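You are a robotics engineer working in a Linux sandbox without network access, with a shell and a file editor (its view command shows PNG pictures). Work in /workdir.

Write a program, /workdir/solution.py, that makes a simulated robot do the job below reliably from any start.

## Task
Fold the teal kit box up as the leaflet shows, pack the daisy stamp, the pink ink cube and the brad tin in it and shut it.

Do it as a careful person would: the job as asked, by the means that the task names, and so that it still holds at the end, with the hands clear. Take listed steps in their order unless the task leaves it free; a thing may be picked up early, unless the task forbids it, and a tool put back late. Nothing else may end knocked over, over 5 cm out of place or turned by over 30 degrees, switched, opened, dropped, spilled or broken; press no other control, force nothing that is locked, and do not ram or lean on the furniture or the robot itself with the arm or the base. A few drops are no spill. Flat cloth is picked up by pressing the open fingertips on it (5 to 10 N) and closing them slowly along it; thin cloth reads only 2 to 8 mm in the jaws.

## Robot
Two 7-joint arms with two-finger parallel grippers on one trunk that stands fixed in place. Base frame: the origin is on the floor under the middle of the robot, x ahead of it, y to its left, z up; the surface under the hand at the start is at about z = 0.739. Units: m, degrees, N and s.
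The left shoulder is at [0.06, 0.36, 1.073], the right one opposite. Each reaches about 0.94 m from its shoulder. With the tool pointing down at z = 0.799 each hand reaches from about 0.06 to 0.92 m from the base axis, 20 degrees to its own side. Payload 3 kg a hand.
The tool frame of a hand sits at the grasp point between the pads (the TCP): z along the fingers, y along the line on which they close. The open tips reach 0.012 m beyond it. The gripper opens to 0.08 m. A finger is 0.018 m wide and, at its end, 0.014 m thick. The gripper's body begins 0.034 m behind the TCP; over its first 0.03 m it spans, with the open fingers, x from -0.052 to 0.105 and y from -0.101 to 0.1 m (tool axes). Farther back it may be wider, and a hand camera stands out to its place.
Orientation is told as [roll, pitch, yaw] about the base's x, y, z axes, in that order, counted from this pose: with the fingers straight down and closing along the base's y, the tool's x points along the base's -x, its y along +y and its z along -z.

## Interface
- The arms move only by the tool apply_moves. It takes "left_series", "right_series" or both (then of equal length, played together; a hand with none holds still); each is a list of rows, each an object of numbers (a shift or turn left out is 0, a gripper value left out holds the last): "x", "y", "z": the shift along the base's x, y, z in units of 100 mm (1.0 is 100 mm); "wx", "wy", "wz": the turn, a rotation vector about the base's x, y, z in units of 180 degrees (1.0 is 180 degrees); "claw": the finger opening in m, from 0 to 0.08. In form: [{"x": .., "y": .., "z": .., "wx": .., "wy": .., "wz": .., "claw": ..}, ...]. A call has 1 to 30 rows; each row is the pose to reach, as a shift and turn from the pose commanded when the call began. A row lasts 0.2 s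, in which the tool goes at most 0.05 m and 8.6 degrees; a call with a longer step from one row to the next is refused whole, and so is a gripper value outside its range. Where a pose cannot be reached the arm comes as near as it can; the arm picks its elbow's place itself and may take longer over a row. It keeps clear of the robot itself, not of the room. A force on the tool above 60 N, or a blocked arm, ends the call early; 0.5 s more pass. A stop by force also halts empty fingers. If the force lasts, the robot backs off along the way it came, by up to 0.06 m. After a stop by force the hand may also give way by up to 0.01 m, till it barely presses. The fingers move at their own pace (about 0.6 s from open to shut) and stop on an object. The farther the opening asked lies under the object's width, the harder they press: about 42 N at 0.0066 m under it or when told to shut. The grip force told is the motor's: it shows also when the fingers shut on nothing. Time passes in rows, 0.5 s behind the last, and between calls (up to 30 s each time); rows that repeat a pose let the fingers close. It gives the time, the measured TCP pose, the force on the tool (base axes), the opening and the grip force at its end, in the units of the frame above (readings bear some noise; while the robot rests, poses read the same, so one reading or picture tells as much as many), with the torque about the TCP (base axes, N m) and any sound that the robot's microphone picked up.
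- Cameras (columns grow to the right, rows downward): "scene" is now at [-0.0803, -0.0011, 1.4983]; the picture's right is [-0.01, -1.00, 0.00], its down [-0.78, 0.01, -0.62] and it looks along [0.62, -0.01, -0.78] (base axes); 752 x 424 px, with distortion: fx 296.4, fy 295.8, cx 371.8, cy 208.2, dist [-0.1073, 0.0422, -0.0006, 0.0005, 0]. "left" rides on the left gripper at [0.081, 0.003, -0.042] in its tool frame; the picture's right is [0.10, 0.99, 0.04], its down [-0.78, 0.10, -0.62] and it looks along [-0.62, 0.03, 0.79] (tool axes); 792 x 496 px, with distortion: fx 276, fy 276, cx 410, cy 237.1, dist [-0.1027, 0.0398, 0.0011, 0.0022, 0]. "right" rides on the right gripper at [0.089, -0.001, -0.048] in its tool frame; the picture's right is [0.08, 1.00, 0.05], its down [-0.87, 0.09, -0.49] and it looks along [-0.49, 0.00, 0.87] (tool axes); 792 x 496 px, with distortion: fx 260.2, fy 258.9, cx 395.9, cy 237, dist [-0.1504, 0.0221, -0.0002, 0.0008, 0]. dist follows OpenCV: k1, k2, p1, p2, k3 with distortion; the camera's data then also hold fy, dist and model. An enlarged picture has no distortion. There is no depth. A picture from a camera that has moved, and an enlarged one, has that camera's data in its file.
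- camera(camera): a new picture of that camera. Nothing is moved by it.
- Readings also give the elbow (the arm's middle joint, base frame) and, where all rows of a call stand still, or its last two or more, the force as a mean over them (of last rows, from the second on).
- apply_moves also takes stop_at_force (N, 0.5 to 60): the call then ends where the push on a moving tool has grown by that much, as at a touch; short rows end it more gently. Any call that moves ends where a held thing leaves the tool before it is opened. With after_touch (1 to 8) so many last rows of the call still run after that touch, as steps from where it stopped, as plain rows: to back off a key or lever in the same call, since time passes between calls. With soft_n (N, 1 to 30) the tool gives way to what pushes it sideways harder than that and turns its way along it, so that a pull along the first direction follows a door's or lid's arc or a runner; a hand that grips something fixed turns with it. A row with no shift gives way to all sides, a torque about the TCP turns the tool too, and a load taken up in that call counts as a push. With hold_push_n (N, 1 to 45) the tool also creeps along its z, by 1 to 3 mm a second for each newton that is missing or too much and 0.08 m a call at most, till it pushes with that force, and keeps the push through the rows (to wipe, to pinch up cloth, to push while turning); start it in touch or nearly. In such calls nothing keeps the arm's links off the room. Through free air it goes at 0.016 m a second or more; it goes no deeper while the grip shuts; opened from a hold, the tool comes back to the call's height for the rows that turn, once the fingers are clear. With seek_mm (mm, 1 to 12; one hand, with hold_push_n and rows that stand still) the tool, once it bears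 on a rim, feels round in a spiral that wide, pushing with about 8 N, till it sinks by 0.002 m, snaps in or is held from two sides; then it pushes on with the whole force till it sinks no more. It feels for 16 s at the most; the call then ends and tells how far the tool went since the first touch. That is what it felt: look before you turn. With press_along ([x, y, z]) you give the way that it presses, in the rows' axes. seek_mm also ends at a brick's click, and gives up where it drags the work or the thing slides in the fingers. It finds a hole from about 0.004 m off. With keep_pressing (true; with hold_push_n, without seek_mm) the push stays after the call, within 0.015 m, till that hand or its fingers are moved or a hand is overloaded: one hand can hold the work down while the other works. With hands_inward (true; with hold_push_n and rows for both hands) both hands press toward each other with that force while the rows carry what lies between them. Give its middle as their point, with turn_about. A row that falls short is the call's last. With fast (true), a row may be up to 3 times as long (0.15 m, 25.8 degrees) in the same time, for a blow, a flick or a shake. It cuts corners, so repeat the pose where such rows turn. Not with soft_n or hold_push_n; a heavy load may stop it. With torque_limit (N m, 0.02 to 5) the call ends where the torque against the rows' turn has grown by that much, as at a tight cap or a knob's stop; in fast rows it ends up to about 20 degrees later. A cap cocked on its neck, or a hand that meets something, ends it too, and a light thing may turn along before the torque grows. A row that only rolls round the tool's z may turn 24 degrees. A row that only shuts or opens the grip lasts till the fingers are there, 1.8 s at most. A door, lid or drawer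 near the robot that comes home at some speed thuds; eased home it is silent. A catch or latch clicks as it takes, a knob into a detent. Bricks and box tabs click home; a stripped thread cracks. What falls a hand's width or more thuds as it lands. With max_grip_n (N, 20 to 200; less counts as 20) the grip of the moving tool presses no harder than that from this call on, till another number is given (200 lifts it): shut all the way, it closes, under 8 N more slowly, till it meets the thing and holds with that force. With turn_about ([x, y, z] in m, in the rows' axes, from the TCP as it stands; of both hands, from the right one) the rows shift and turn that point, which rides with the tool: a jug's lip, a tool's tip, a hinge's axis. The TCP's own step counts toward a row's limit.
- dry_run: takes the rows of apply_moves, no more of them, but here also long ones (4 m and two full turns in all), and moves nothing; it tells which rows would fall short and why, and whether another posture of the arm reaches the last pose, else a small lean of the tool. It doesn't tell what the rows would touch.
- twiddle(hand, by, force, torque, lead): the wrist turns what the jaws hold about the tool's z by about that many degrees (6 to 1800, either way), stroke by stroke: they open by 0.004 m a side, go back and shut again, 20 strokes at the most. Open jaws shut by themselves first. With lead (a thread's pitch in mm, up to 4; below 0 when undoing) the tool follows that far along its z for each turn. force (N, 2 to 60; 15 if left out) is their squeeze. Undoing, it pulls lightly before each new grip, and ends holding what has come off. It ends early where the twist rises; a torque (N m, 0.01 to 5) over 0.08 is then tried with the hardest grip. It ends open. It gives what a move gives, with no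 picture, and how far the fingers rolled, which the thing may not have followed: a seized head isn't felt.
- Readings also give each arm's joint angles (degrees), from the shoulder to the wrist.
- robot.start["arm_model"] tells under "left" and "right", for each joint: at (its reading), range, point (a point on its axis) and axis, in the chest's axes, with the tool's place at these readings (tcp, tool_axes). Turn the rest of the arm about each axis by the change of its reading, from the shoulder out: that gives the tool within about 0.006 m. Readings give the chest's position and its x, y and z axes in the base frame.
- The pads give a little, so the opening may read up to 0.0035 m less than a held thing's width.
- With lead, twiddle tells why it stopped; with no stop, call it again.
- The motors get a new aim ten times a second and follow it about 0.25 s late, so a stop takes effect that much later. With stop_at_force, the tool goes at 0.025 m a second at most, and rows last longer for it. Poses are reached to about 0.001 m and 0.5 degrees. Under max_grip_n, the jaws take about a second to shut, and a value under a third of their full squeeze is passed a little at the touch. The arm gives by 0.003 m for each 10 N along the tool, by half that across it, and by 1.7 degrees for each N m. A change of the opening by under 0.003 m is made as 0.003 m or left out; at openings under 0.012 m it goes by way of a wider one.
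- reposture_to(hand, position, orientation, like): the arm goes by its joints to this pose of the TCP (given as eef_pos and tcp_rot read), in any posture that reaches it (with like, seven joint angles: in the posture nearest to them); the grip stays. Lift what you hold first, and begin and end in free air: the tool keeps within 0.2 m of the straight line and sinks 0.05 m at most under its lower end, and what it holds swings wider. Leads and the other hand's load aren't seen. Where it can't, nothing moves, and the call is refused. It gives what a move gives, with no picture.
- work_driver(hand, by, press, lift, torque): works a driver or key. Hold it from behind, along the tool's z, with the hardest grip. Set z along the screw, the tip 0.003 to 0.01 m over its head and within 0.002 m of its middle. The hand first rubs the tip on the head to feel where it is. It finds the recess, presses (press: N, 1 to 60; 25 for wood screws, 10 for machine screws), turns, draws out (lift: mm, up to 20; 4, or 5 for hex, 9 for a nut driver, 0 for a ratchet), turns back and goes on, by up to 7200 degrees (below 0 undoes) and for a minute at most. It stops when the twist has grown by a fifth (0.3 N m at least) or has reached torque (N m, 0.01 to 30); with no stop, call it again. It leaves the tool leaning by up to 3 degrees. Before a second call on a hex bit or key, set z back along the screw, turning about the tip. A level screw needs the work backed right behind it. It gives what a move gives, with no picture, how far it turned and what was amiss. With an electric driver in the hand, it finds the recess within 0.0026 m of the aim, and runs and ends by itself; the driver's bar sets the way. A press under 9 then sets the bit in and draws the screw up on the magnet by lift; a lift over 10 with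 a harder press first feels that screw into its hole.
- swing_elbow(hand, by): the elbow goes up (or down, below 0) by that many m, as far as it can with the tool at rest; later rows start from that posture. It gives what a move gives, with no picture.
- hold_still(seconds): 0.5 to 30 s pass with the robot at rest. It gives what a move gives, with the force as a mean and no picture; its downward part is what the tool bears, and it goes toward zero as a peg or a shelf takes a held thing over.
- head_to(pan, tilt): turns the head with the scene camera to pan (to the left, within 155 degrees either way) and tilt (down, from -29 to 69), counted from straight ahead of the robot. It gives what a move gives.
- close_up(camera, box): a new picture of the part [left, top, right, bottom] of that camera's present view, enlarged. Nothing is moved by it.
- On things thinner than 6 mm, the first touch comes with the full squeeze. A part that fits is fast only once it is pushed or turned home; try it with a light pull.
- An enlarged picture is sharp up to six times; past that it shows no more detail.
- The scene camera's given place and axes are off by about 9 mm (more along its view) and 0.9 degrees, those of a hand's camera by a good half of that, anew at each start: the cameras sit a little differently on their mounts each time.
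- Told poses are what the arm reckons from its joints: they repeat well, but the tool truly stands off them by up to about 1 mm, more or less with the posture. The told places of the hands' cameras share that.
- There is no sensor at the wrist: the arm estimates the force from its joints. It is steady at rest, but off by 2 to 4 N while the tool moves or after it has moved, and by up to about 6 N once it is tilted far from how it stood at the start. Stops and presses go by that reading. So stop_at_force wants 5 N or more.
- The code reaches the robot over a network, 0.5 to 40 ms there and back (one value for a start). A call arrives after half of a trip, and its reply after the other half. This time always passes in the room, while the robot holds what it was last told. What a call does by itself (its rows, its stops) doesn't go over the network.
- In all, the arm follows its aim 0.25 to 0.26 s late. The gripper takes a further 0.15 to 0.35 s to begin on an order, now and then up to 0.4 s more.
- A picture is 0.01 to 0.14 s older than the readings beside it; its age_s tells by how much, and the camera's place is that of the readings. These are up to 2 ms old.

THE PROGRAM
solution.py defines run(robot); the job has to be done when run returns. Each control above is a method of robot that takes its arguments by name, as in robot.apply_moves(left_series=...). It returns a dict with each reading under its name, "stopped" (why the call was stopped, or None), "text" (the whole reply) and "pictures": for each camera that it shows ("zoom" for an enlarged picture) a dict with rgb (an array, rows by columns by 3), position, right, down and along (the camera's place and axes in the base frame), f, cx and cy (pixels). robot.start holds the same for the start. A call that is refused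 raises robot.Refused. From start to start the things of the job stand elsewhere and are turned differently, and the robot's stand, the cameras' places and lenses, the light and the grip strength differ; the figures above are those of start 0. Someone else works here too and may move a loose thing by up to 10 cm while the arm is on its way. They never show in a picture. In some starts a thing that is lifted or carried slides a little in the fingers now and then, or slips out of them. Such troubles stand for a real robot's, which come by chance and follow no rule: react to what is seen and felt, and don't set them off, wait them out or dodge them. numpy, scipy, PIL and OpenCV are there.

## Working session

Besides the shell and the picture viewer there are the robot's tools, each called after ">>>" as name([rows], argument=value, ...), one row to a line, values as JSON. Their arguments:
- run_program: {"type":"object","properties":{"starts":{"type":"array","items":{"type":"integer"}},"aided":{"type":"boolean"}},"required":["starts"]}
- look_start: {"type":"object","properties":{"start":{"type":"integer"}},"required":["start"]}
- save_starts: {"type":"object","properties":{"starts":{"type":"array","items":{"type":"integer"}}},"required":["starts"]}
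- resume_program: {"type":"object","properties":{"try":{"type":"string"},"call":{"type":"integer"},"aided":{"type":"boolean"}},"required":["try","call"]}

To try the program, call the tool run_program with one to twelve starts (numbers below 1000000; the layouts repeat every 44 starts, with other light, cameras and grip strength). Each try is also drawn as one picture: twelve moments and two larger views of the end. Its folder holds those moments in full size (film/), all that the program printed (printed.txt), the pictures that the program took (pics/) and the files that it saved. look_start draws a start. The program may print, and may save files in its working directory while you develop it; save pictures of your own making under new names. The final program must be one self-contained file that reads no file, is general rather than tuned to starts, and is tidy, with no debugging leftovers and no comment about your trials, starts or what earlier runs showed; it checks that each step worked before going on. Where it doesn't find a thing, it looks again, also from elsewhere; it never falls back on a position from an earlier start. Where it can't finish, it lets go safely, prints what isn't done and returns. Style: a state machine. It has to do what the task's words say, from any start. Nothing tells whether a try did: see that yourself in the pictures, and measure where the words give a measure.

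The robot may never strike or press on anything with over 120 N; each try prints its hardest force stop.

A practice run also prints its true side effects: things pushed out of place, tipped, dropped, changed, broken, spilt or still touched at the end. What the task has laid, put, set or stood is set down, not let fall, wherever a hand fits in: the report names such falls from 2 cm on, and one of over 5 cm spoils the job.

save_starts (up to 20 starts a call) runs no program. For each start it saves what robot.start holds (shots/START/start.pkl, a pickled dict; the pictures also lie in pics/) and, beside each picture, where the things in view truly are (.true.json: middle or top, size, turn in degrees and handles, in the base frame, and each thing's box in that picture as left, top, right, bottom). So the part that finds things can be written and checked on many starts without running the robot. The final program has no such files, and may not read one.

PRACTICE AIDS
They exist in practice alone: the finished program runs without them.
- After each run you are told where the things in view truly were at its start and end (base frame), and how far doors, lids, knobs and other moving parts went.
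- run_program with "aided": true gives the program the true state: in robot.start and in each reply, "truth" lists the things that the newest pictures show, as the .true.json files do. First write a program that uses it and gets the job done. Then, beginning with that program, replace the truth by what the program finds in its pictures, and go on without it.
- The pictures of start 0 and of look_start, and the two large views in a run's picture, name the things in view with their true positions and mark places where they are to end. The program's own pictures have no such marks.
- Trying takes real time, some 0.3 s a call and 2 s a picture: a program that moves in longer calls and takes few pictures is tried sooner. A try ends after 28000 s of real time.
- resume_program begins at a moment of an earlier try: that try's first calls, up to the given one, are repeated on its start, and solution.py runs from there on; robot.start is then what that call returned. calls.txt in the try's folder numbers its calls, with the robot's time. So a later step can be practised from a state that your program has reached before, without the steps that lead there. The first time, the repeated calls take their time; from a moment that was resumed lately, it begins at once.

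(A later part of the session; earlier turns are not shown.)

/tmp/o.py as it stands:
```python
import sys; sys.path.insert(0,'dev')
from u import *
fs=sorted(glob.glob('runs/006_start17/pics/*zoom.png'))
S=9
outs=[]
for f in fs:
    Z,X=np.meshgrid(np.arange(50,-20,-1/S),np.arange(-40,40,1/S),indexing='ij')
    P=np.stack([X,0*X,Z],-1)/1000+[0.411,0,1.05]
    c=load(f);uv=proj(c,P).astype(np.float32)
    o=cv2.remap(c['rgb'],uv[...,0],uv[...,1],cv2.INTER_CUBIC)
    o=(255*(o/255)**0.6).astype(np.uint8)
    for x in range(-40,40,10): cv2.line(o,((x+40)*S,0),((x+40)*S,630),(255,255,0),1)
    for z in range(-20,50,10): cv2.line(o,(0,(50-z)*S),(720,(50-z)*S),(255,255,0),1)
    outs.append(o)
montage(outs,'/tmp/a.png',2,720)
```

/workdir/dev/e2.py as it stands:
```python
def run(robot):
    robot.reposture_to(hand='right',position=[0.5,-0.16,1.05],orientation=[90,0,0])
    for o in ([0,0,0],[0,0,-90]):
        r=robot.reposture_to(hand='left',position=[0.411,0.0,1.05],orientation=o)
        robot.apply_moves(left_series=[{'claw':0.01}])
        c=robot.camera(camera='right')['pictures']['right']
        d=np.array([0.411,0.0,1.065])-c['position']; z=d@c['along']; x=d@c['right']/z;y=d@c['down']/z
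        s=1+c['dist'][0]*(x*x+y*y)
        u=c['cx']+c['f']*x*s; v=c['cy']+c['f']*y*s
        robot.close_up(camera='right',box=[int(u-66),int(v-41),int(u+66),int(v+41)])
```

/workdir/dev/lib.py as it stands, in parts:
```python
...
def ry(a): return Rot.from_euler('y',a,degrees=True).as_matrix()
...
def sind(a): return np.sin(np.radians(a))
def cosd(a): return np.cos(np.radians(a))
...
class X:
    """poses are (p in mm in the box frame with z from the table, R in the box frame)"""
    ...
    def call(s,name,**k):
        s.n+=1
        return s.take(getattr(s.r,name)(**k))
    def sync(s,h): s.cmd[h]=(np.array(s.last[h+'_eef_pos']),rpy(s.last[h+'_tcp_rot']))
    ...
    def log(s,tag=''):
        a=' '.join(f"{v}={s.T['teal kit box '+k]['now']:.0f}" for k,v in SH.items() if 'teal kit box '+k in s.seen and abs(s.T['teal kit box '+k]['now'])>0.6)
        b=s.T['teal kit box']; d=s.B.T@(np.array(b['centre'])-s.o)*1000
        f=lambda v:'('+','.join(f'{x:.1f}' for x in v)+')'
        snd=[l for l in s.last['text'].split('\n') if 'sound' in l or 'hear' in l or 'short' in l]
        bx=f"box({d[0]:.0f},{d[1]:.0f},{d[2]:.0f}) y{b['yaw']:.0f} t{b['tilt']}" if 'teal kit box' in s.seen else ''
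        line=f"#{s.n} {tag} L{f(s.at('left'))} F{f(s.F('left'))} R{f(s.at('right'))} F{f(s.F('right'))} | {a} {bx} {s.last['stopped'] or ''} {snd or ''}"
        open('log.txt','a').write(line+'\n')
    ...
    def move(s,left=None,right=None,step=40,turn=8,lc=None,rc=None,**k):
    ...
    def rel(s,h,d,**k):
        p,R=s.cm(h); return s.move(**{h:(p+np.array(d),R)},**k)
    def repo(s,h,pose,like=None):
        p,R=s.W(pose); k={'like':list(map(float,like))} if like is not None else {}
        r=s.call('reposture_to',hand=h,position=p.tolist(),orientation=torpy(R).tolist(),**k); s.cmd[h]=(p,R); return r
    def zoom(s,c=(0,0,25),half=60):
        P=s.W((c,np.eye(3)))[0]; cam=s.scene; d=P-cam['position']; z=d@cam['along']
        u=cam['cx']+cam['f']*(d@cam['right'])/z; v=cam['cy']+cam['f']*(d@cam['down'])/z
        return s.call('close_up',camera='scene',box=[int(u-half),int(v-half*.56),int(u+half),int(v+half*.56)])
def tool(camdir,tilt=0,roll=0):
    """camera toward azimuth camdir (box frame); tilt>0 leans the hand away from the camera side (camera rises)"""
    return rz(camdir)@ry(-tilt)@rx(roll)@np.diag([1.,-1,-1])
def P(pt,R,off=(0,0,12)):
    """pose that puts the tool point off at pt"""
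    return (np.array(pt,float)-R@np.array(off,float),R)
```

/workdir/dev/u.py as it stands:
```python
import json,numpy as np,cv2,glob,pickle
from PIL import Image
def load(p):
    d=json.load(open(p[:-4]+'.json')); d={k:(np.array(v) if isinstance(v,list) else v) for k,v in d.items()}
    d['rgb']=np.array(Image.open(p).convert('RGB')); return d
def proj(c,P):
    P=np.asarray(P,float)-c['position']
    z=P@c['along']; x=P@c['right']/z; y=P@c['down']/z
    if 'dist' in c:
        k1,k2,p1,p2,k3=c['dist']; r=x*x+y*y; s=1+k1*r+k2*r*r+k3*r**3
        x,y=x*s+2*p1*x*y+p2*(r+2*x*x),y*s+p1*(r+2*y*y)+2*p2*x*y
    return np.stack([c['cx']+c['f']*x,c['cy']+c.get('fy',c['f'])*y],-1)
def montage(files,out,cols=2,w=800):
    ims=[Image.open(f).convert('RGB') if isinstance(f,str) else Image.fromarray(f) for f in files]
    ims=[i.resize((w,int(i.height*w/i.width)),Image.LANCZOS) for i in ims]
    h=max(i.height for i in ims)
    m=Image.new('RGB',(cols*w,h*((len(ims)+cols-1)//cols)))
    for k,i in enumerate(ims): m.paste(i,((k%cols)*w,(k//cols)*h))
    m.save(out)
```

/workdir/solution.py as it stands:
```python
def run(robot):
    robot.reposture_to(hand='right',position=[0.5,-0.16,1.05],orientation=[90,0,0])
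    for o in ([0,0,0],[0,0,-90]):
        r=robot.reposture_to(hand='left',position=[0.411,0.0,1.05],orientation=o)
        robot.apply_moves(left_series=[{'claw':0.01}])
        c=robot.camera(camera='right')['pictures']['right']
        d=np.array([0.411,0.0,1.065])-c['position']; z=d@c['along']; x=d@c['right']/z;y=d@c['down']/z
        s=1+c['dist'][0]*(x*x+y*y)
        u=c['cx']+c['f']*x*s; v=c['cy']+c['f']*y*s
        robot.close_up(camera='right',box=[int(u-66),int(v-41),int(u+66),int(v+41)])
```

View /tmp/a.png

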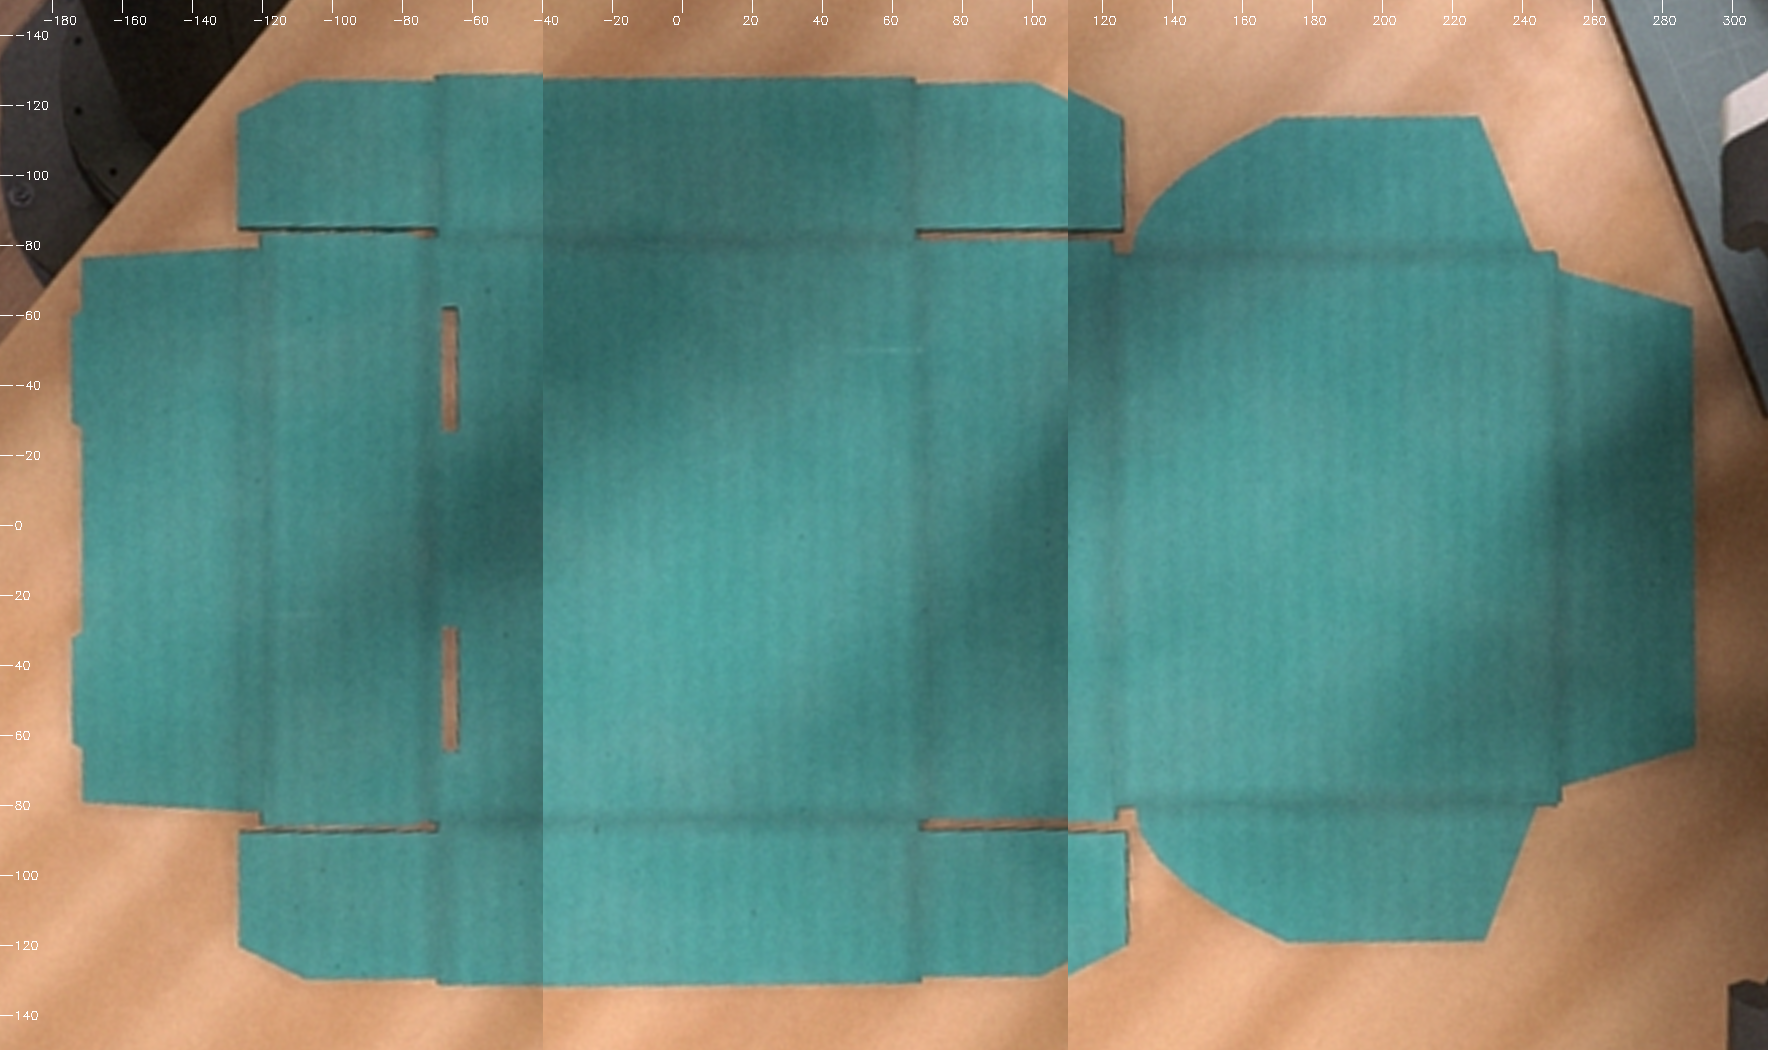

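```bash
cd /workdir && sed -i 's/^def run(robot):/def fingers(robot):/' dev/e2.py && cat >> dev/e2.py <<'E'
def run(robot):
    x=X(robot); x.scene=robot.start['pictures']['scene']
    fingers(robot); x.call('hold_still',seconds=0.5); x.sync('left'); x.sync('right')
    RL=tool(180); RR=tool(-90,0,0)
    x.repo('right',P((200,0,250),RR)); x.repo('left',P((-50,0,250),RL))
    # pad of the outer finger; hand leans so that the inner finger is clear
    RR=ry(6)@tool(-90)
    sg=1 if (RR@[0,1,0])[0]>0 else -1
    C=(0,sg*40,12)
    x.move(left=P((-50,0,100),RL),right=P((142,0,100),RR,C),lc=0,rc=80); x.log('above')
    x.move(left=P((-50,0,8),RL),right=P((142,0,5),RR,C)); x.log('near')
    x.move(left=P((-50,0,-3),RL),right=P((142,0,1.5),RR,C),step=3); x.log('hold')
    for d in (138,136,135,134):
        x.move(right=P((d,0,1.5),RR,C),step=5); x.log(f'in{d}')
    r=134-86.5
    for a in (3,6,10,15,20,25,30,35,40):
        x.move(right=P((86.5+r*cosd(a)+1.5*sind(a),0,1.5+r*sind(a)),ry(6-a*.5)@tool(-90),C),step=2); x.log(f'arc{a}')
    x.zoom((60,0,25))
    for d in (3,3,3,5,10):
        x.rel('right',(d,0,0),step=3); x.log(f'back{d}')
    for t in (2,10): x.call('hold_still',seconds=t); x.log(f'wait{t}')
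E
cat > mk.sh <<'E'
#!/bin/bash
cd /workdir; cat dev/lib.py "$@" > solution.py; python3 -m py_compile solution.py && python3 -c "
import ast,builtins,sys
src=open('solution.py').read(); t=ast.parse(src)
d={n.id for n in ast.walk(t) if isinstance(n,ast.Name) and not isinstance(n.ctx,ast.Load)}|{n.name for n in ast.walk(t) if isinstance(n,(ast.FunctionDef,ast.ClassDef,ast.ExceptHandler))}|{n.arg for n in ast.walk(t) if isinstance(n,ast.arg)}|{(a.asname or a.name) for n in ast.walk(t) if isinstance(n,(ast.Import,ast.ImportFrom)) for a in n.names}|set(dir(builtins))
u={n.id for n in ast.walk(t) if isinstance(n,ast.Name)}-d
if u: print('UNDEFINED',u)
"
E
chmod +x mk.sh; ./mk.sh dev/e2.py; cat > lg.sh <<'E'
#!/bin/bash
cd /workdir; for d in $(ls -d runs/* | tail -${1:-1}); do echo $d; cat $d/log.txt; done; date
E
chmod +x lg.sh
```

```text
(no output)
```

>>> run_program(starts=[17], aided=true)

```text
start 17: the program ran to its end; ended at 49 s after 36 calls; force stops 0; side effects: kit box is still touched; picture: runs/007_start17/film.png
truly, at the start (base frame, m): teal kit box middle [0.505, -0.032, 0.751], turned -88.0 degrees; daisy stamp middle [0.418, 0.217, 0.765], turned -20.0 degrees; teal kit box inside top [0.507, -0.032, 0.752], turned -88.0 degrees; pink ink cube middle [0.412, 0.287, 0.766], turned 36.0 degrees; brad tin middle [0.438, 0.399, 0.765], turned 20.0 degrees; teal kit box front wall middle [0.409, -0.036, 0.751], turned to -0.0 degrees (shut 90.0, open 0.0); teal kit box wall top middle [0.381, -0.038, 0.751], turned to -0.0 degrees (shut 90.0, open 0.0); teal kit box inner wall middle [0.354, -0.039, 0.751], turned to -0.0 degrees (shut 90.0, open 0.0); teal kit box right front ear middle [0.412, -0.147, 0.751], turned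 to -0.0 degrees (shut 90.0, open 0.0); teal kit box left front ear middle [0.403, 0.074, 0.751], turned to -0.0 degrees (shut 90.0, open 0.0); teal kit box right side middle [0.51, -0.144, 0.751], turned to 0.0 degrees (shut 90.0, open 0.0); teal kit box left side middle [0.5, 0.079, 0.751], turned to -0.0 degrees (shut 90.0, open 0.0); kit goods board middle [0.423, 0.299, 0.752], turned 165.0 degrees; teal kit box back wall middle [0.601, -0.028, 0.751], turned to -0.0 degrees (shut 90.0, open 0.0); teal kit box right back ear middle [0.605, -0.139, 0.751], turned to 0.0 degrees (shut 90.0, open 0.0); teal kit box left back ear middle [0.596, 0.082, 0.751], turned to 0.0 degrees (shut 90.0, open 0.0)
truly, at the end (base frame, m): teal kit box middle [0.508, -0.028, 0.751], turned -87.0 degrees; daisy stamp middle [0.418, 0.217, 0.765], turned -20.0 degrees; teal kit box inside top [0.51, -0.028, 0.752], turned -87.0 degrees; pink ink cube middle [0.412, 0.287, 0.766], turned 36.0 degrees; brad tin middle [0.438, 0.399, 0.765], turned 20.0 degrees; teal kit box right side middle [0.514, -0.139, 0.751], turned to 0.0 degrees (shut 90.0, open 0.0); teal kit box left side middle [0.503, 0.083, 0.751], turned to 0.0 degrees (shut 90.0, open 0.0); teal kit box right front ear middle [0.417, -0.144, 0.751], turned to 0.0 degrees (shut 90.0, open 0.0); teal kit box right back ear middle [0.61, -0.134, 0.751], turned to 0.0 degrees (shut 90.0, open 0.0); teal kit box back wall middle [0.605, -0.023, 0.751], turned to 0.0 degrees (shut 90.0, open 0.0); teal kit box front wall middle [0.412, -0.033, 0.751], turned to 0.0 degrees (shut 90.0, open 0.0); teal kit box left back ear middle [0.599, 0.087, 0.751], turned to 0.0 degrees (shut 90.0, open 0.0); teal kit box left front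 ear middle [0.406, 0.078, 0.751], turned to 0.0 degrees (shut 90.0, open 0.0); teal kit box wall top middle [0.384, -0.034, 0.751], turned to -0.0 degrees (shut 90.0, open 0.0); teal kit box inner wall middle [0.357, -0.036, 0.751], turned to -0.0 degrees (shut 90.0, open 0.0); teal kit box lid middle [0.696, -0.019, 0.751], turned to -0.0 degrees (shut 90.0, open 0.0)
truly, parts that move: teal kit box front wall turns from 90 (shut) to 0 (open) degrees: -0 at the start, -0 to -0 on the way, 0 at the end; teal kit box wall top turns from 90 (shut) to 0 (open) degrees: -0 at the start, -0 to -0 on the way, -0 at the end; teal kit box inner wall turns from 90 (shut) to 0 (open) degrees: -0 at the start, -0 to -0 on the way, -0 at the end; teal kit box right front ear turns from 90 (shut) to 0 (open) degrees: -0 at the start, -0 to -0 on the way, 0 at the end; teal kit box left front ear turns from 90 (shut) to 0 (open) degrees: -0 at the start, -0 to -0 on the way, 0 at the end; teal kit box right side turns from 90 (shut) to 0 (open) degrees: 0 at the start, 0 to 0 on the way, 0 at the end; teal kit box left side turns from 90 (shut) to 0 (open) degrees: -0 at the start, -0 to -0 on the way, 0 at the end; teal kit box back wall turns from 90 (shut) to 0 (open) degrees: -0 at the start, -0 to -0 on the way, 0 at the end
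```

```bash
cd /workdir; ./lg.sh; rm /tmp/a.png; d=$(ls -d runs/* | tail -1); sed -i "s#runs/006_start17#$d#" /tmp/o.py; python3 /tmp/o.py
```

```text
runs/007_start17
#4 above L(-49.9,0.2,112.5) F(1.3,-0.4,-1.9) R(103.1,-0.1,116.2) F(1.9,-0.8,1.8) |  box(0,0,1) y-88 t0  
#5 near L(-49.7,-0.6,19.9) F(-0.4,-2.5,-0.1) R(103.8,-0.8,20.2) F(0.1,-0.2,0.8) |  box(0,0,1) y-88 t0  
#6 hold L(-48.9,0.5,14.9) F(-1.2,-5.6,14.5) R(103.7,-0.4,18.1) F(1.8,1.9,3.1) |  box(1,1,1) y-88 t0  
#7 in138 L(-48.8,0.5,14.9) F(-1.0,-5.4,14.3) R(99.9,-0.1,17.9) F(-0.1,-0.2,0.2) |  box(1,1,1) y-88 t0  
#8 in136 L(-48.9,0.6,14.9) F(-0.9,-5.1,13.8) R(98.2,-0.3,17.9) F(2.6,0.1,1.6) |  box(1,1,1) y-88 t0  
#9 in135 L(-48.9,0.7,14.9) F(-1.3,-5.1,14.0) R(97.9,-0.3,18.0) F(3.5,-0.9,0.3) |  box(1,1,1) y-88 t0  
#10 in134 L(-49.1,0.9,14.9) F(-1.6,-4.7,14.1) R(97.8,-0.3,18.0) F(5.5,-0.7,0.8) |  box(1,1,1) y-88 t0  
#11 arc3 L(-50.4,1.6,14.9) F(-4.3,-3.3,13.8) R(97.1,0.6,19.5) F(6.1,0.8,0.8) |  box(0,2,1) y-87 t0  
#12 arc6 L(-50.5,1.6,14.9) F(-4.8,-3.1,13.9) R(97.3,0.5,21.2) F(8.7,0.2,2.6) |  box(0,2,1) y-87 t0  
#13 arc10 L(-51.4,1.9,15.0) F(-6.0,-3.2,13.1) R(97.4,0.9,23.5) F(9.9,0.5,3.4) |  box(-1,3,1) y-87 t0  
#14 arc15 L(-52.5,2.3,15.0) F(-9.1,-2.3,13.6) R(97.3,2.0,26.4) F(14.9,-0.0,4.5) |  box(-3,3,1) y-87 t0  
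#15 arc20 L(-53.8,2.5,14.9) F(-12.7,-2.2,14.9) R(97.6,1.9,29.6) F(19.0,2.5,7.3) |  box(-4,3,1) y-87 t0  
#16 arc25 L(-55.5,2.9,15.0) F(-16.2,-2.1,13.1) R(97.5,2.7,32.6) F(25.1,-1.5,9.3) |  box(-5,4,1) y-87 t0  
#17 arc30 L(-57.2,3.3,15.1) F(-19.6,-3.0,13.9) R(97.1,3.6,36.2) F(29.8,-2.3,13.8) |  box(-7,4,1) y-87 t0  
#18 arc35 L(-59.4,4.2,15.1) F(-24.4,-2.2,14.8) R(95.9,4.4,38.7) F(33.5,-0.8,17.2) |  box(-9,5,1) y-87 t0  
#19 arc40 L(-59.5,4.2,15.1) F(-24.9,-1.9,14.6) R(95.9,4.4,38.7) F(33.1,-1.3,17.4) |  box(-9,5,1) y-87 t0  
#21 back3 L(-59.4,4.2,15.1) F(-24.0,-1.9,14.2) R(97.2,4.1,38.9) F(30.4,-0.2,18.3) |  box(-9,5,1) y-87 t0  
#22 back3 L(-59.2,4.2,15.0) F(-23.1,-0.7,15.6) R(98.9,3.8,39.1) F(27.4,1.1,17.9) |  box(-9,5,1) y-87 t0  
#23 back3 L(-59.1,4.2,14.9) F(-21.6,-0.6,15.7) R(99.9,4.0,39.4) F(22.7,1.1,17.0) |  box(-9,5,1) y-87 t0  
#24 back5 L(-58.5,3.9,14.7) F(-20.4,0.0,16.6) R(103.2,3.1,37.8) F(16.9,0.6,14.9) |  box(-8,5,1) y-87 t0  
#25 back10 L(-54.1,2.8,15.0) F(-13.1,0.5,15.8) R(110.4,1.5,35.4) F(8.4,-0.6,9.7) |  box(-4,4,1) y-87 t0  
#26 wait2 L(-54.1,2.8,15.0) F(-12.8,0.4,15.8) R(110.4,1.5,35.5) F(8.7,-0.7,9.7) |  box(-4,4,1) y-87 t0  
#27 wait10 L(-53.8,2.7,15.0) F(-12.4,0.4,15.6) R(110.6,1.5,35.4) F(9.0,-0.8,9.7) |  box(-4,3,1) y-87 t0  
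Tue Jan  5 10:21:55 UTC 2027
```

View /tmp/a.png

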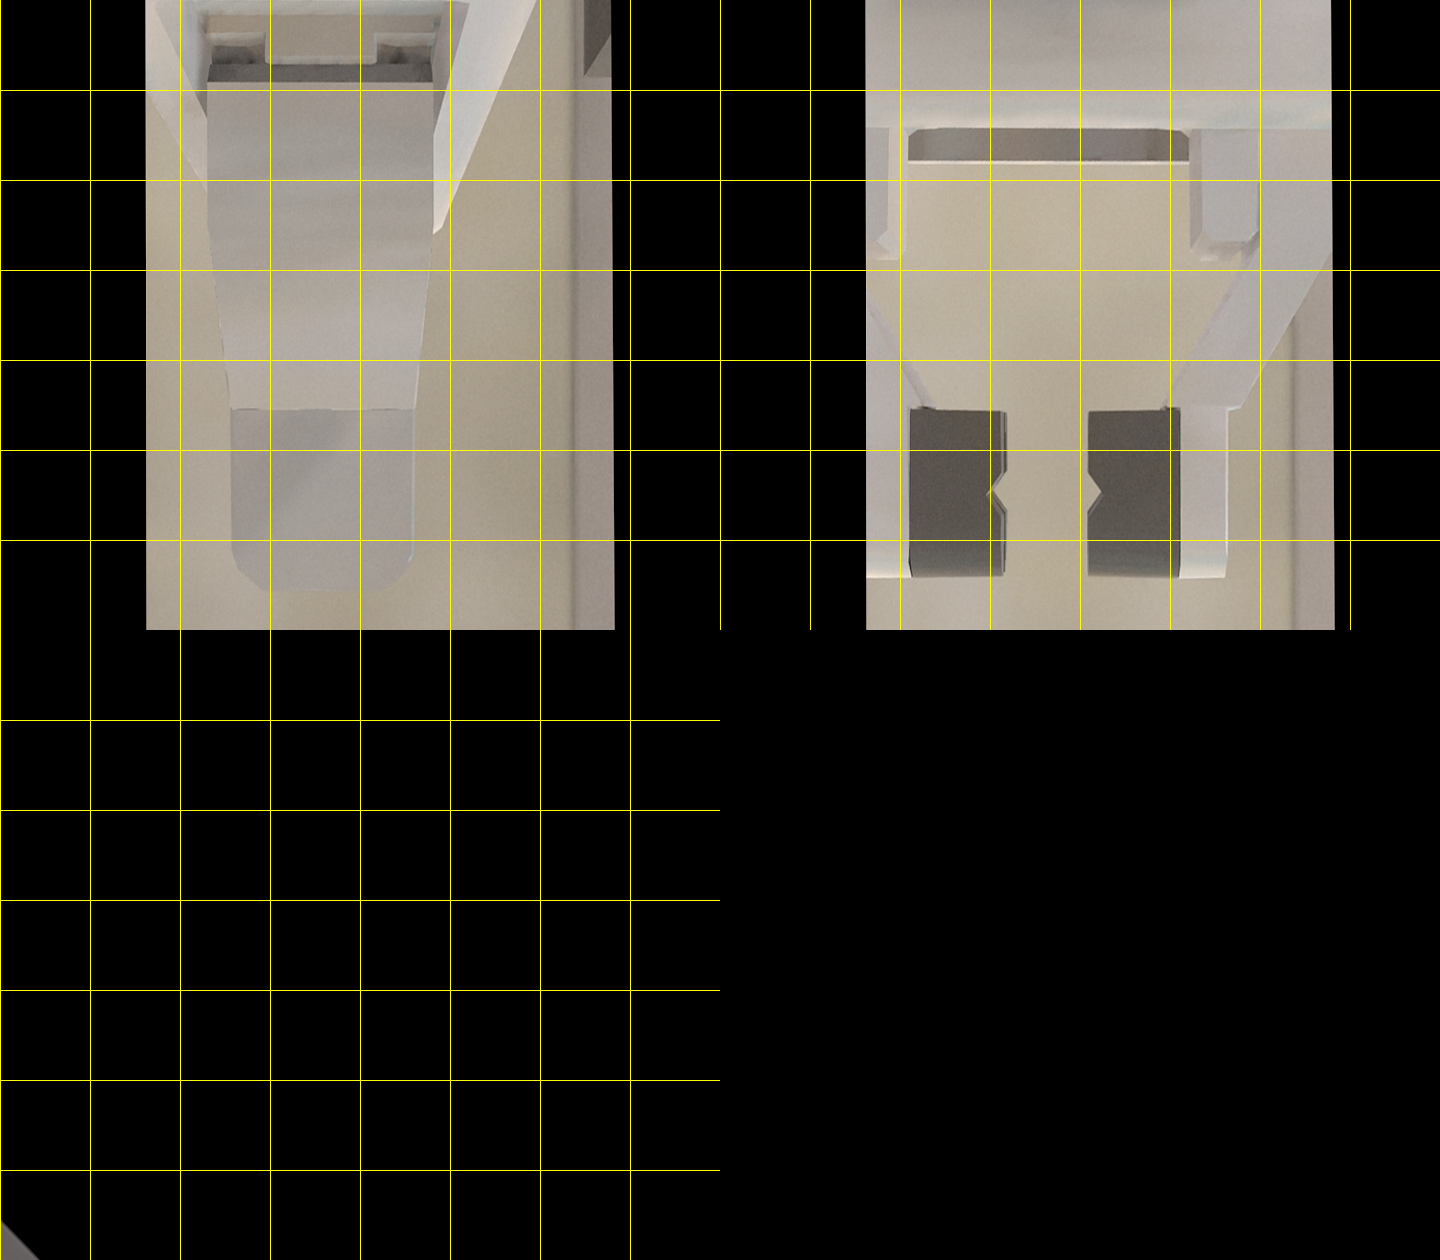

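```bash
cd /workdir; cat > /tmp/o.py <<E
import sys; sys.path.insert(0,'dev')
from u import *
S=2.5
outs=[]
for f in ('026','040'):
    Z,Y=np.meshgrid(np.arange(300,-30,-1/S),np.arange(140,-140,-1/S),indexing='ij')
    P=np.stack([0*Y,Y,Z],-1)/1000+[0.45,0,1.36]
    c=load(f'runs/004_start0/pics/{f}_zoom.png');uv=proj(c,P).astype(np.float32)
    o=cv2.remap(c['rgb'],uv[...,0],uv[...,1],cv2.INTER_CUBIC)
    o=(255*(o/255)**0.6).astype(np.uint8)
    for x in range(-100,140,50): cv2.line(o,(int((x+140)*S),0),(int((x+140)*S),900),(255,255,0),1)
    for z in range(0,300,50): cv2.line(o,(0,int((300-z)*S)),(720,int((300-z)*S)),(255,255,0),1)
    outs.append(o)
montage(outs,'/tmp/a.png',2,700)
E
python3 /tmp/o.py
cat > dev/e3.py <<'E'
def run(robot):
    x=X(robot); x.scene=robot.start['pictures']['scene']
    RL=tool(180,-10)
    RR=ry(4)@tool(-90)
    sg=1 if (RR@[0,1,0])[0]>0 else -1
    C=(0,sg*40,12)
    x.move(left=P((-70,0,100),RL),right=P((142,0,100),RR,C),lc=0,rc=80); x.log('above')
    x.move(left=P((-70,0,8),RL),right=P((142,0,5),RR,C)); x.log('near')
    x.move(left=P((-70,0,-1),RL),right=P((142,0,1.5),RR,C),step=3); x.log('hold')
    for d in (138,136,135,134):
        x.move(right=P((d,0,1.5),RR,C),step=5); x.log(f'in{d}')
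    r=134-86.5
    for a in (3,6,10,15,20,25,30,35,40):
        x.move(right=P((86.5+r*cosd(a)+1.5*sind(a),0,1.5+r*sind(a)),ry(4)@tool(-90),C),step=2); x.log(f'arc{a}')
    x.zoom((60,0,25))
    for d in (3,3,3,5,10):
        x.rel('right',(d,0,0),step=3); x.log(f'back{d}')
    for t in (2,10): x.call('hold_still',seconds=t); x.log(f'wait{t}')
E
./mk.sh dev/e3.py
```

```text
(no output)
```

View /tmp/a.png

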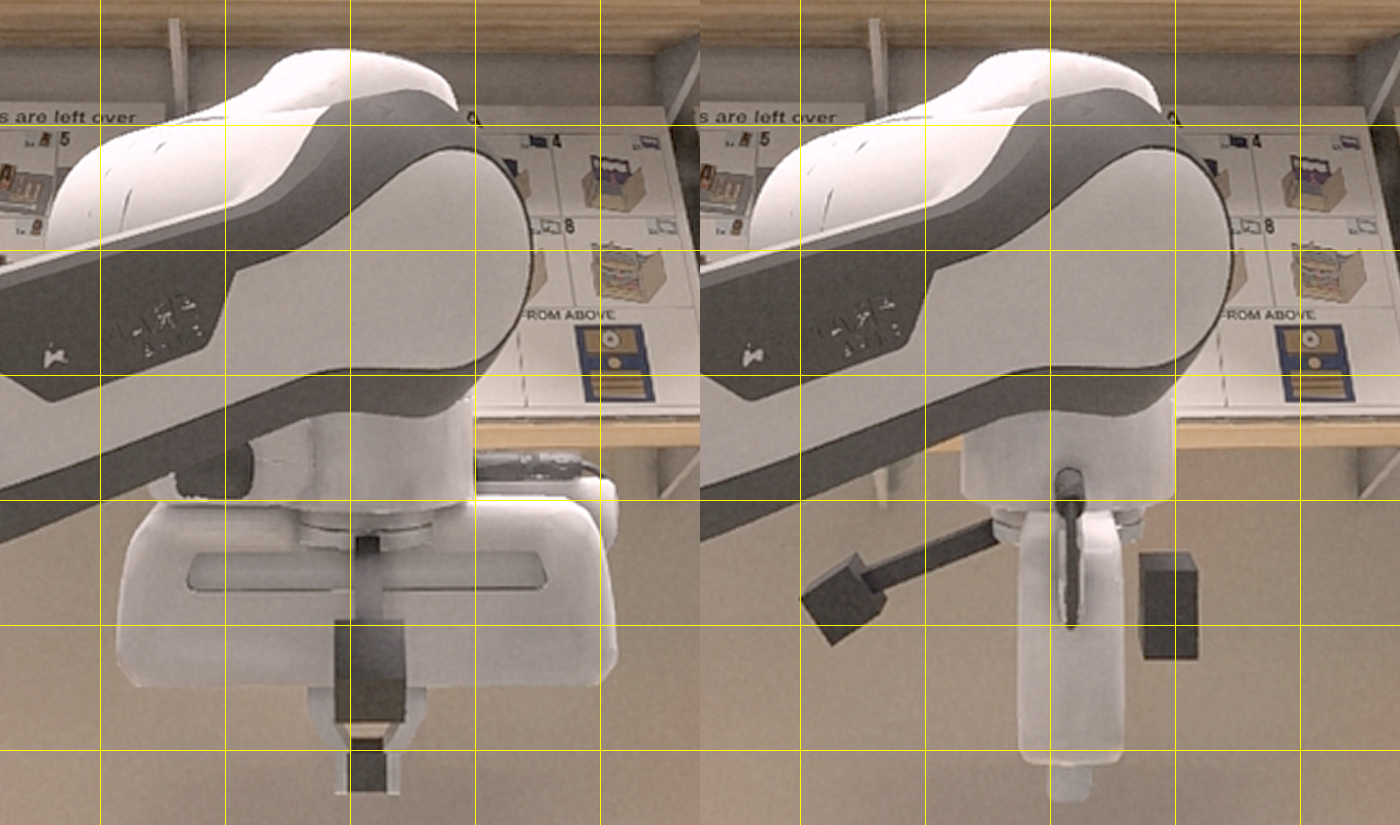

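>>> run_program(starts=[17], aided=true)

```text
start 17: the program ran to its end; ended at 36 s after 24 calls; force stops 0; side effects: kit box is still touched; picture: runs/008_start17/film.png
truly, at the start (base frame, m): teal kit box middle [0.505, -0.032, 0.751], turned -88.0 degrees; daisy stamp middle [0.418, 0.217, 0.765], turned -20.0 degrees; teal kit box inside top [0.507, -0.032, 0.752], turned -88.0 degrees; pink ink cube middle [0.412, 0.287, 0.766], turned 36.0 degrees; brad tin middle [0.438, 0.399, 0.765], turned 20.0 degrees; teal kit box front wall middle [0.409, -0.036, 0.751], turned to -0.0 degrees (shut 90.0, open 0.0); teal kit box wall top middle [0.381, -0.038, 0.751], turned to -0.0 degrees (shut 90.0, open 0.0); teal kit box inner wall middle [0.354, -0.039, 0.751], turned to -0.0 degrees (shut 90.0, open 0.0); teal kit box right front ear middle [0.412, -0.147, 0.751], turned to -0.0 degrees (shut 90.0, open 0.0); teal kit box left front ear middle [0.403, 0.074, 0.751], turned to -0.0 degrees (shut 90.0, open 0.0); teal kit box right side middle [0.51, -0.144, 0.751], turned to 0.0 degrees (shut 90.0, open 0.0); teal kit box left side middle [0.5, 0.079, 0.751], turned to -0.0 degrees (shut 90.0, open 0.0); kit goods board middle [0.423, 0.299, 0.752], turned 165.0 degrees; teal kit box back wall middle [0.601, -0.028, 0.751], turned to -0.0 degrees (shut 90.0, open 0.0); teal kit box right back ear middle [0.605, -0.139, 0.751], turned to 0.0 degrees (shut 90.0, open 0.0); teal kit box left back ear middle [0.596, 0.082, 0.751], turned to 0.0 degrees (shut 90.0, open 0.0)
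truly, at the end (base frame, m): teal kit box middle [0.506, -0.033, 0.751], turned -88.0 degrees; daisy stamp middle [0.418, 0.217, 0.765], turned -20.0 degrees; teal kit box inside top [0.508, -0.033, 0.752], turned -88.0 degrees; pink ink cube middle [0.412, 0.287, 0.766], turned 36.0 degrees; brad tin middle [0.438, 0.399, 0.765], turned 20.0 degrees; teal kit box left side middle [0.503, 0.078, 0.751], turned to 0.7 degrees (shut 90.0, open 0.0); teal kit box right side middle [0.509, -0.144, 0.751], turned to 0.2 degrees (shut 90.0, open 0.0); teal kit box left back ear middle [0.599, 0.081, 0.751], turned to 0.1 degrees (shut 90.0, open 0.0); teal kit box left front ear middle [0.405, 0.075, 0.751], turned to 0.0 degrees (shut 90.0, open 0.0); teal kit box right back ear middle [0.605, -0.141, 0.751], turned to 0.5 degrees (shut 90.0, open 0.0); teal kit box right front ear middle [0.412, -0.147, 0.751], turned to 1.0 degrees (shut 90.0, open 0.0); teal kit box back wall middle [0.602, -0.03, 0.751], turned to 0.0 degrees (shut 90.0, open 0.0); teal kit box front wall middle [0.41, -0.036, 0.751], turned to 0.4 degrees (shut 90.0, open 0.0); teal kit box wall top middle [0.382, -0.036, 0.751], turned to -0.0 degrees (shut 90.0, open 0.0); teal kit box inner wall middle [0.354, -0.037, 0.751], turned to -0.0 degrees (shut 90.0, open 0.0); teal kit box left lid wing middle [0.693, 0.073, 0.751], turned to 0.8 degrees (shut 90.0, open 0.0)
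truly, parts that move: teal kit box front wall turns from 90 (shut) to 0 (open) degrees: -0 at the start, -0 to 1 on the way, 0.4 at the end; teal kit box wall top turns from 90 (shut) to 0 (open) degrees: -0 at the start, -0 to -0 on the way, -0 at the end; teal kit box inner wall turns from 90 (shut) to 0 (open) degrees: -0 at the start, -0 to -0 on the way, -0 at the end; teal kit box right front ear turns from 90 (shut) to 0 (open) degrees: -0 at the start, -0 to 1 on the way, 1 at the end; teal kit box left front ear turns from 90 (shut) to 0 (open) degrees: -0 at the start, -0 to -0 on the way, 0 at the end; teal kit box right side turns from 90 (shut) to 0 (open) degrees: 0 at the start, 0 to 9.8 on the way, 0.2 at the end; teal kit box left side turns from 90 (shut) to 0 (open) degrees: -0 at the start, -0 to 6.1 on the way, 0.7 at the end; teal kit box back wall turns from 90 (shut) to 0 (open) degrees: -0 at the start, -0 to 1.8 on the way, 0 at the end
```

```bash
cd /workdir; ./lg.sh
```

```text
runs/008_start17
#1 above L(-72.9,0.2,111.8) F(-0.2,-2.2,0.5) R(103.4,0.2,115.0) F(-1.2,0.5,-0.7) |  box(0,0,1) y-88 t0  
#2 near L(-72.8,0.1,20.0) F(-0.7,-2.0,-0.2) R(103.3,-0.1,19.9) F(1.1,-0.5,0.6) |  box(0,0,1) y-88 t0  
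#3 hold L(-72.5,1.0,16.4) F(-1.1,-5.1,11.1) R(103.2,0.2,16.6) F(-0.2,0.6,0.3) |  box(1,1,1) y-88 t0  
#4 in138 L(-72.4,1.0,16.4) F(-0.5,-5.0,10.8) R(99.0,0.4,16.8) F(1.0,0.4,0.1) |  box(1,1,1) y-88 t0  
#5 in136 L(-72.4,1.1,16.4) F(-1.3,-4.8,10.8) R(97.3,0.6,16.8) F(2.4,0.4,0.8) |  box(1,1,1) y-88 t0  
#6 in135 L(-72.4,1.1,16.4) F(-1.2,-4.9,11.1) R(97.0,0.3,16.4) F(5.6,1.6,0.9) |  box(1,1,1) y-88 t0  
#7 in134 L(-72.7,1.2,16.4) F(-1.8,-4.6,11.0) R(96.3,-0.1,16.6) F(7.1,1.4,1.3) |  box(1,1,1) y-88 t0  
#8 arc3 L(-72.9,1.3,16.4) F(-2.0,-4.3,11.0) R(96.5,0.4,18.1) F(4.6,0.1,-0.1) | RS=1 box(1,1,1) y-88 t0  
#9 arc6 L(-72.9,1.3,16.4) F(-2.3,-4.5,11.5) R(96.0,0.3,21.1) F(3.9,1.5,0.0) | RS=2 LS=1 box(1,1,2) y-88 t1  
#10 arc10 L(-73.1,1.5,16.3) F(-2.4,-4.0,11.0) R(96.0,0.5,24.0) F(4.9,1.0,-0.4) | RS=2 LS=2 box(0,1,3) y-88 t2  
#11 arc15 L(-73.4,1.6,16.4) F(-3.4,-4.4,11.9) R(95.8,-0.1,27.7) F(3.9,1.2,-1.2) | RS=3 LS=2 BW=1 box(0,1,4) y-88 t2  
#12 arc20 L(-73.5,1.6,16.5) F(-3.5,-4.3,11.7) R(95.1,0.3,31.5) F(7.8,0.2,-1.4) | RS=3 LS=3 BW=1 box(0,1,6) y-88 t3  
#13 arc25 L(-73.5,1.6,16.5) F(-3.8,-4.5,12.2) R(94.7,0.3,35.6) F(8.3,0.4,-0.1) | RS=5 LS=4 BW=1 box(0,1,7) y-88 t4  
#14 arc30 L(-73.8,1.6,16.7) F(-4.3,-4.5,12.3) R(93.9,0.0,39.7) F(11.3,1.9,0.8) | RS=6 LS=5 FW=1 BW=2 box(0,1,8) y-88 t5  
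#15 arc35 L(-75.3,2.0,16.7) F(-6.5,-3.6,12.9) R(91.8,0.4,42.8) F(12.7,-0.4,0.4) | RS=7 LS=5 FW=1 BW=2 LW=1 box(-2,1,9) y-88 t5  
#16 arc40 L(-75.6,2.1,16.7) F(-7.4,-3.4,13.1) R(90.7,0.3,45.5) F(14.8,-0.1,0.7) | RS=10 LS=6 FW=1 BW=2 LW=1 box(-2,1,9) y-88 t6  
#18 back3 L(-75.7,2.1,16.7) F(-7.6,-3.4,13.0) R(90.7,0.0,45.9) F(9.3,0.4,-0.3) | RS=10 LS=6 FW=1 BW=2 LW=1 box(-3,1,9) y-88 t6  
#19 back3 L(-74.8,2.2,16.8) F(-5.6,-3.3,12.6) R(92.2,-0.5,46.2) F(4.8,1.9,-1.5) | RS=7 LS=6 FW=1 BW=2 LW=1 box(-2,1,10) y-88 t6  
#20 back3 L(-73.1,2.4,16.1) F(-0.2,-3.0,10.6) R(93.5,0.0,47.0) F(0.5,0.6,-2.0) | LS=1 RFE=1 LW=1 box(1,1,1) y-88 t0  
#21 back5 L(-73.1,2.4,16.1) F(0.2,-2.7,10.5) R(98.8,-0.1,47.3) F(1.2,-1.1,1.1) | LS=1 RFE=1 LW=1 box(1,1,1) y-88 t0  
#22 back10 L(-73.1,2.3,16.1) F(0.2,-3.0,11.2) R(108.6,-0.3,47.2) F(-1.8,-2.2,-0.2) | LS=1 RFE=1 LW=1 box(1,1,1) y-88 t0  
#23 wait2 L(-73.0,2.2,16.1) F(0.2,-2.8,10.7) R(108.6,-0.2,47.2) F(-1.8,-2.1,-0.3) | LS=1 RFE=1 LW=1 box(1,1,1) y-88 t0  
#24 wait10 L(-72.8,2.2,16.1) F(0.5,-2.9,10.7) R(108.6,-0.2,47.2) F(-1.8,-2.1,-0.3) | LS=1 RFE=1 LW=1 box(1,1,1) y-88 t0  
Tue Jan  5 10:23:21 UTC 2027
```

```bash
cd /workdir
cat > dev/e4.py <<'E'
def run(robot):
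    x=X(robot); x.scene=robot.start['pictures']['scene']
    def pose(sg,d,z,tilt):
        R=ry(sg*tilt)@tool(-90)
        k=-1 if sg*(R@[0,1,0])[0]>0 else 1
        return P((sg*d,0,z),R,(0,k*14,12))
    def both(d,z,tilt,**k): x.move(left=pose(-1,d,z,tilt),right=pose(1,d,z,tilt),**k)
    both(142,100,0,lc=0,rc=0)
    both(142,5,0); both(142,0.7,0,step=3); x.log('down')
    for d in (138,136,134,133):
        both(d,0.7,0,step=5); x.log(f'in{d}')
    def arc(a,r): both(86.5+r*cosd(a)+1.5*sind(a),0.7+r*sind(a)-1.5*cosd(a)+1.5,min(a*.6,30),step=2.5,turn=3); x.log(f'arc{a}')
    for a in (3,6,10,15,20,30,40,50,60): arc(a,46.5-max(0,a-20)*.1)
    x.zoom()
    for a in (50,45,40,35): arc(a,42.5)
    for a in (50,70,90,80,70,60,50): arc(a,42.5)
    for a in (70,90,105,120,105,90,80,70,60): arc(a,42.5)
    for t in (2,10,30): x.call('hold_still',seconds=t); x.log(f'wait{t}')
    x.zoom()
E
./mk.sh dev/e4.py
```

```text
(no output)
```

>>> run_program(starts=[17], aided=true)

```text
start 17: the program ran to its end; ended at 86 s after 41 calls; force stops 0; side effects: none; picture: runs/009_start17/film.png
truly, at the start (base frame, m): teal kit box middle [0.505, -0.032, 0.751], turned -88.0 degrees; daisy stamp middle [0.418, 0.217, 0.765], turned -20.0 degrees; teal kit box inside top [0.507, -0.032, 0.752], turned -88.0 degrees; pink ink cube middle [0.412, 0.287, 0.766], turned 36.0 degrees; brad tin middle [0.438, 0.399, 0.765], turned 20.0 degrees; teal kit box front wall middle [0.409, -0.036, 0.751], turned to -0.0 degrees (shut 90.0, open 0.0); teal kit box wall top middle [0.381, -0.038, 0.751], turned to -0.0 degrees (shut 90.0, open 0.0); teal kit box inner wall middle [0.354, -0.039, 0.751], turned to -0.0 degrees (shut 90.0, open 0.0); teal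 kit box right front ear middle [0.412, -0.147, 0.751], turned to -0.0 degrees (shut 90.0, open 0.0); teal kit box left front ear middle [0.403, 0.074, 0.751], turned to -0.0 degrees (shut 90.0, open 0.0); teal kit box right side middle [0.51, -0.144, 0.751], turned to 0.0 degrees (shut 90.0, open 0.0); teal kit box left side middle [0.5, 0.079, 0.751], turned to -0.0 degrees (shut 90.0, open 0.0); kit goods board middle [0.423, 0.299, 0.752], turned 165.0 degrees; teal kit box back wall middle [0.601, -0.028, 0.751], turned to -0.0 degrees (shut 90.0, open 0.0); teal kit box right back ear middle [0.605, -0.139, 0.751], turned to 0.0 degrees (shut 90.0, open 0.0); teal kit box left back ear middle [0.596, 0.082, 0.751], turned to 0.0 degrees (shut 90.0, open 0.0)
truly, at the end (base frame, m): teal kit box middle [0.507, -0.046, 0.751], turned -87.0 degrees; daisy stamp middle [0.418, 0.217, 0.765], turned -20.0 degrees; teal kit box inside top [0.509, -0.046, 0.752], turned -87.0 degrees; pink ink cube middle [0.412, 0.287, 0.766], turned 36.0 degrees; brad tin middle [0.438, 0.399, 0.765], turned 20.0 degrees; teal kit box right side middle [0.512, -0.157, 0.751], turned to 0.8 degrees (shut 90.0, open 0.0); teal kit box left side middle [0.502, 0.065, 0.751], turned to 0.7 degrees (shut 90.0, open 0.0); teal kit box right front ear middle [0.415, -0.161, 0.752], turned to 0.9 degrees (shut 90.0, open 0.0); teal kit box right back ear middle [0.608, -0.152, 0.752], turned to 1.1 degrees (shut 90.0, open 0.0); teal kit box left back ear middle [0.598, 0.069, 0.751], turned to -0.0 degrees (shut 90.0, open 0.0); teal kit box left front ear middle [0.405, 0.061, 0.752], turned to 0.9 degrees (shut 90.0, open 0.0); teal kit box front wall middle [0.411, -0.05, 0.751],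 turned to 0.3 degrees (shut 90.0, open 0.0); teal kit box back wall middle [0.603, -0.041, 0.751], turned to -0.0 degrees (shut 90.0, open 0.0); teal kit box wall top middle [0.383, -0.051, 0.751], turned to 0.1 degrees (shut 90.0, open 0.0); teal kit box inner wall middle [0.356, -0.053, 0.751], turned to 0.1 degrees (shut 90.0, open 0.0); teal kit box right lid wing middle [0.702, -0.138, 0.751], turned to 0.4 degrees (shut 90.0, open 0.0)
truly, parts that move: teal kit box front wall turns from 90 (shut) to 0 (open) degrees: -0 at the start, -0 to 0.3 on the way, 0.3 at the end; teal kit box wall top turns from 90 (shut) to 0 (open) degrees: -0 at the start, -0 to 0.1 on the way, 0.1 at the end; teal kit box inner wall turns from 90 (shut) to 0 (open) degrees: -0 at the start, -0 to 0.1 on the way, 0.1 at the end; teal kit box right front ear turns from 90 (shut) to 0 (open) degrees: -0 at the start, -0 to 0.9 on the way, 0.9 at the end; teal kit box left front ear turns from 90 (shut) to 0 (open) degrees: -0 at the start, -0 to 0.9 on the way, 0.9 at the end; teal kit box right side turns from 90 (shut) to 0 (open) degrees: 0 at the start, 0 to 0.8 on the way, 0.8 at the end; teal kit box left side turns from 90 (shut) to 0 (open) degrees: -0 at the start, -0 to 0.7 on the way, 0.7 at the end; teal kit box back wall turns from 90 (shut) to 0 (open) degrees: -0 at the start, -0.9 to -0 on the way, -0 at the end
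```

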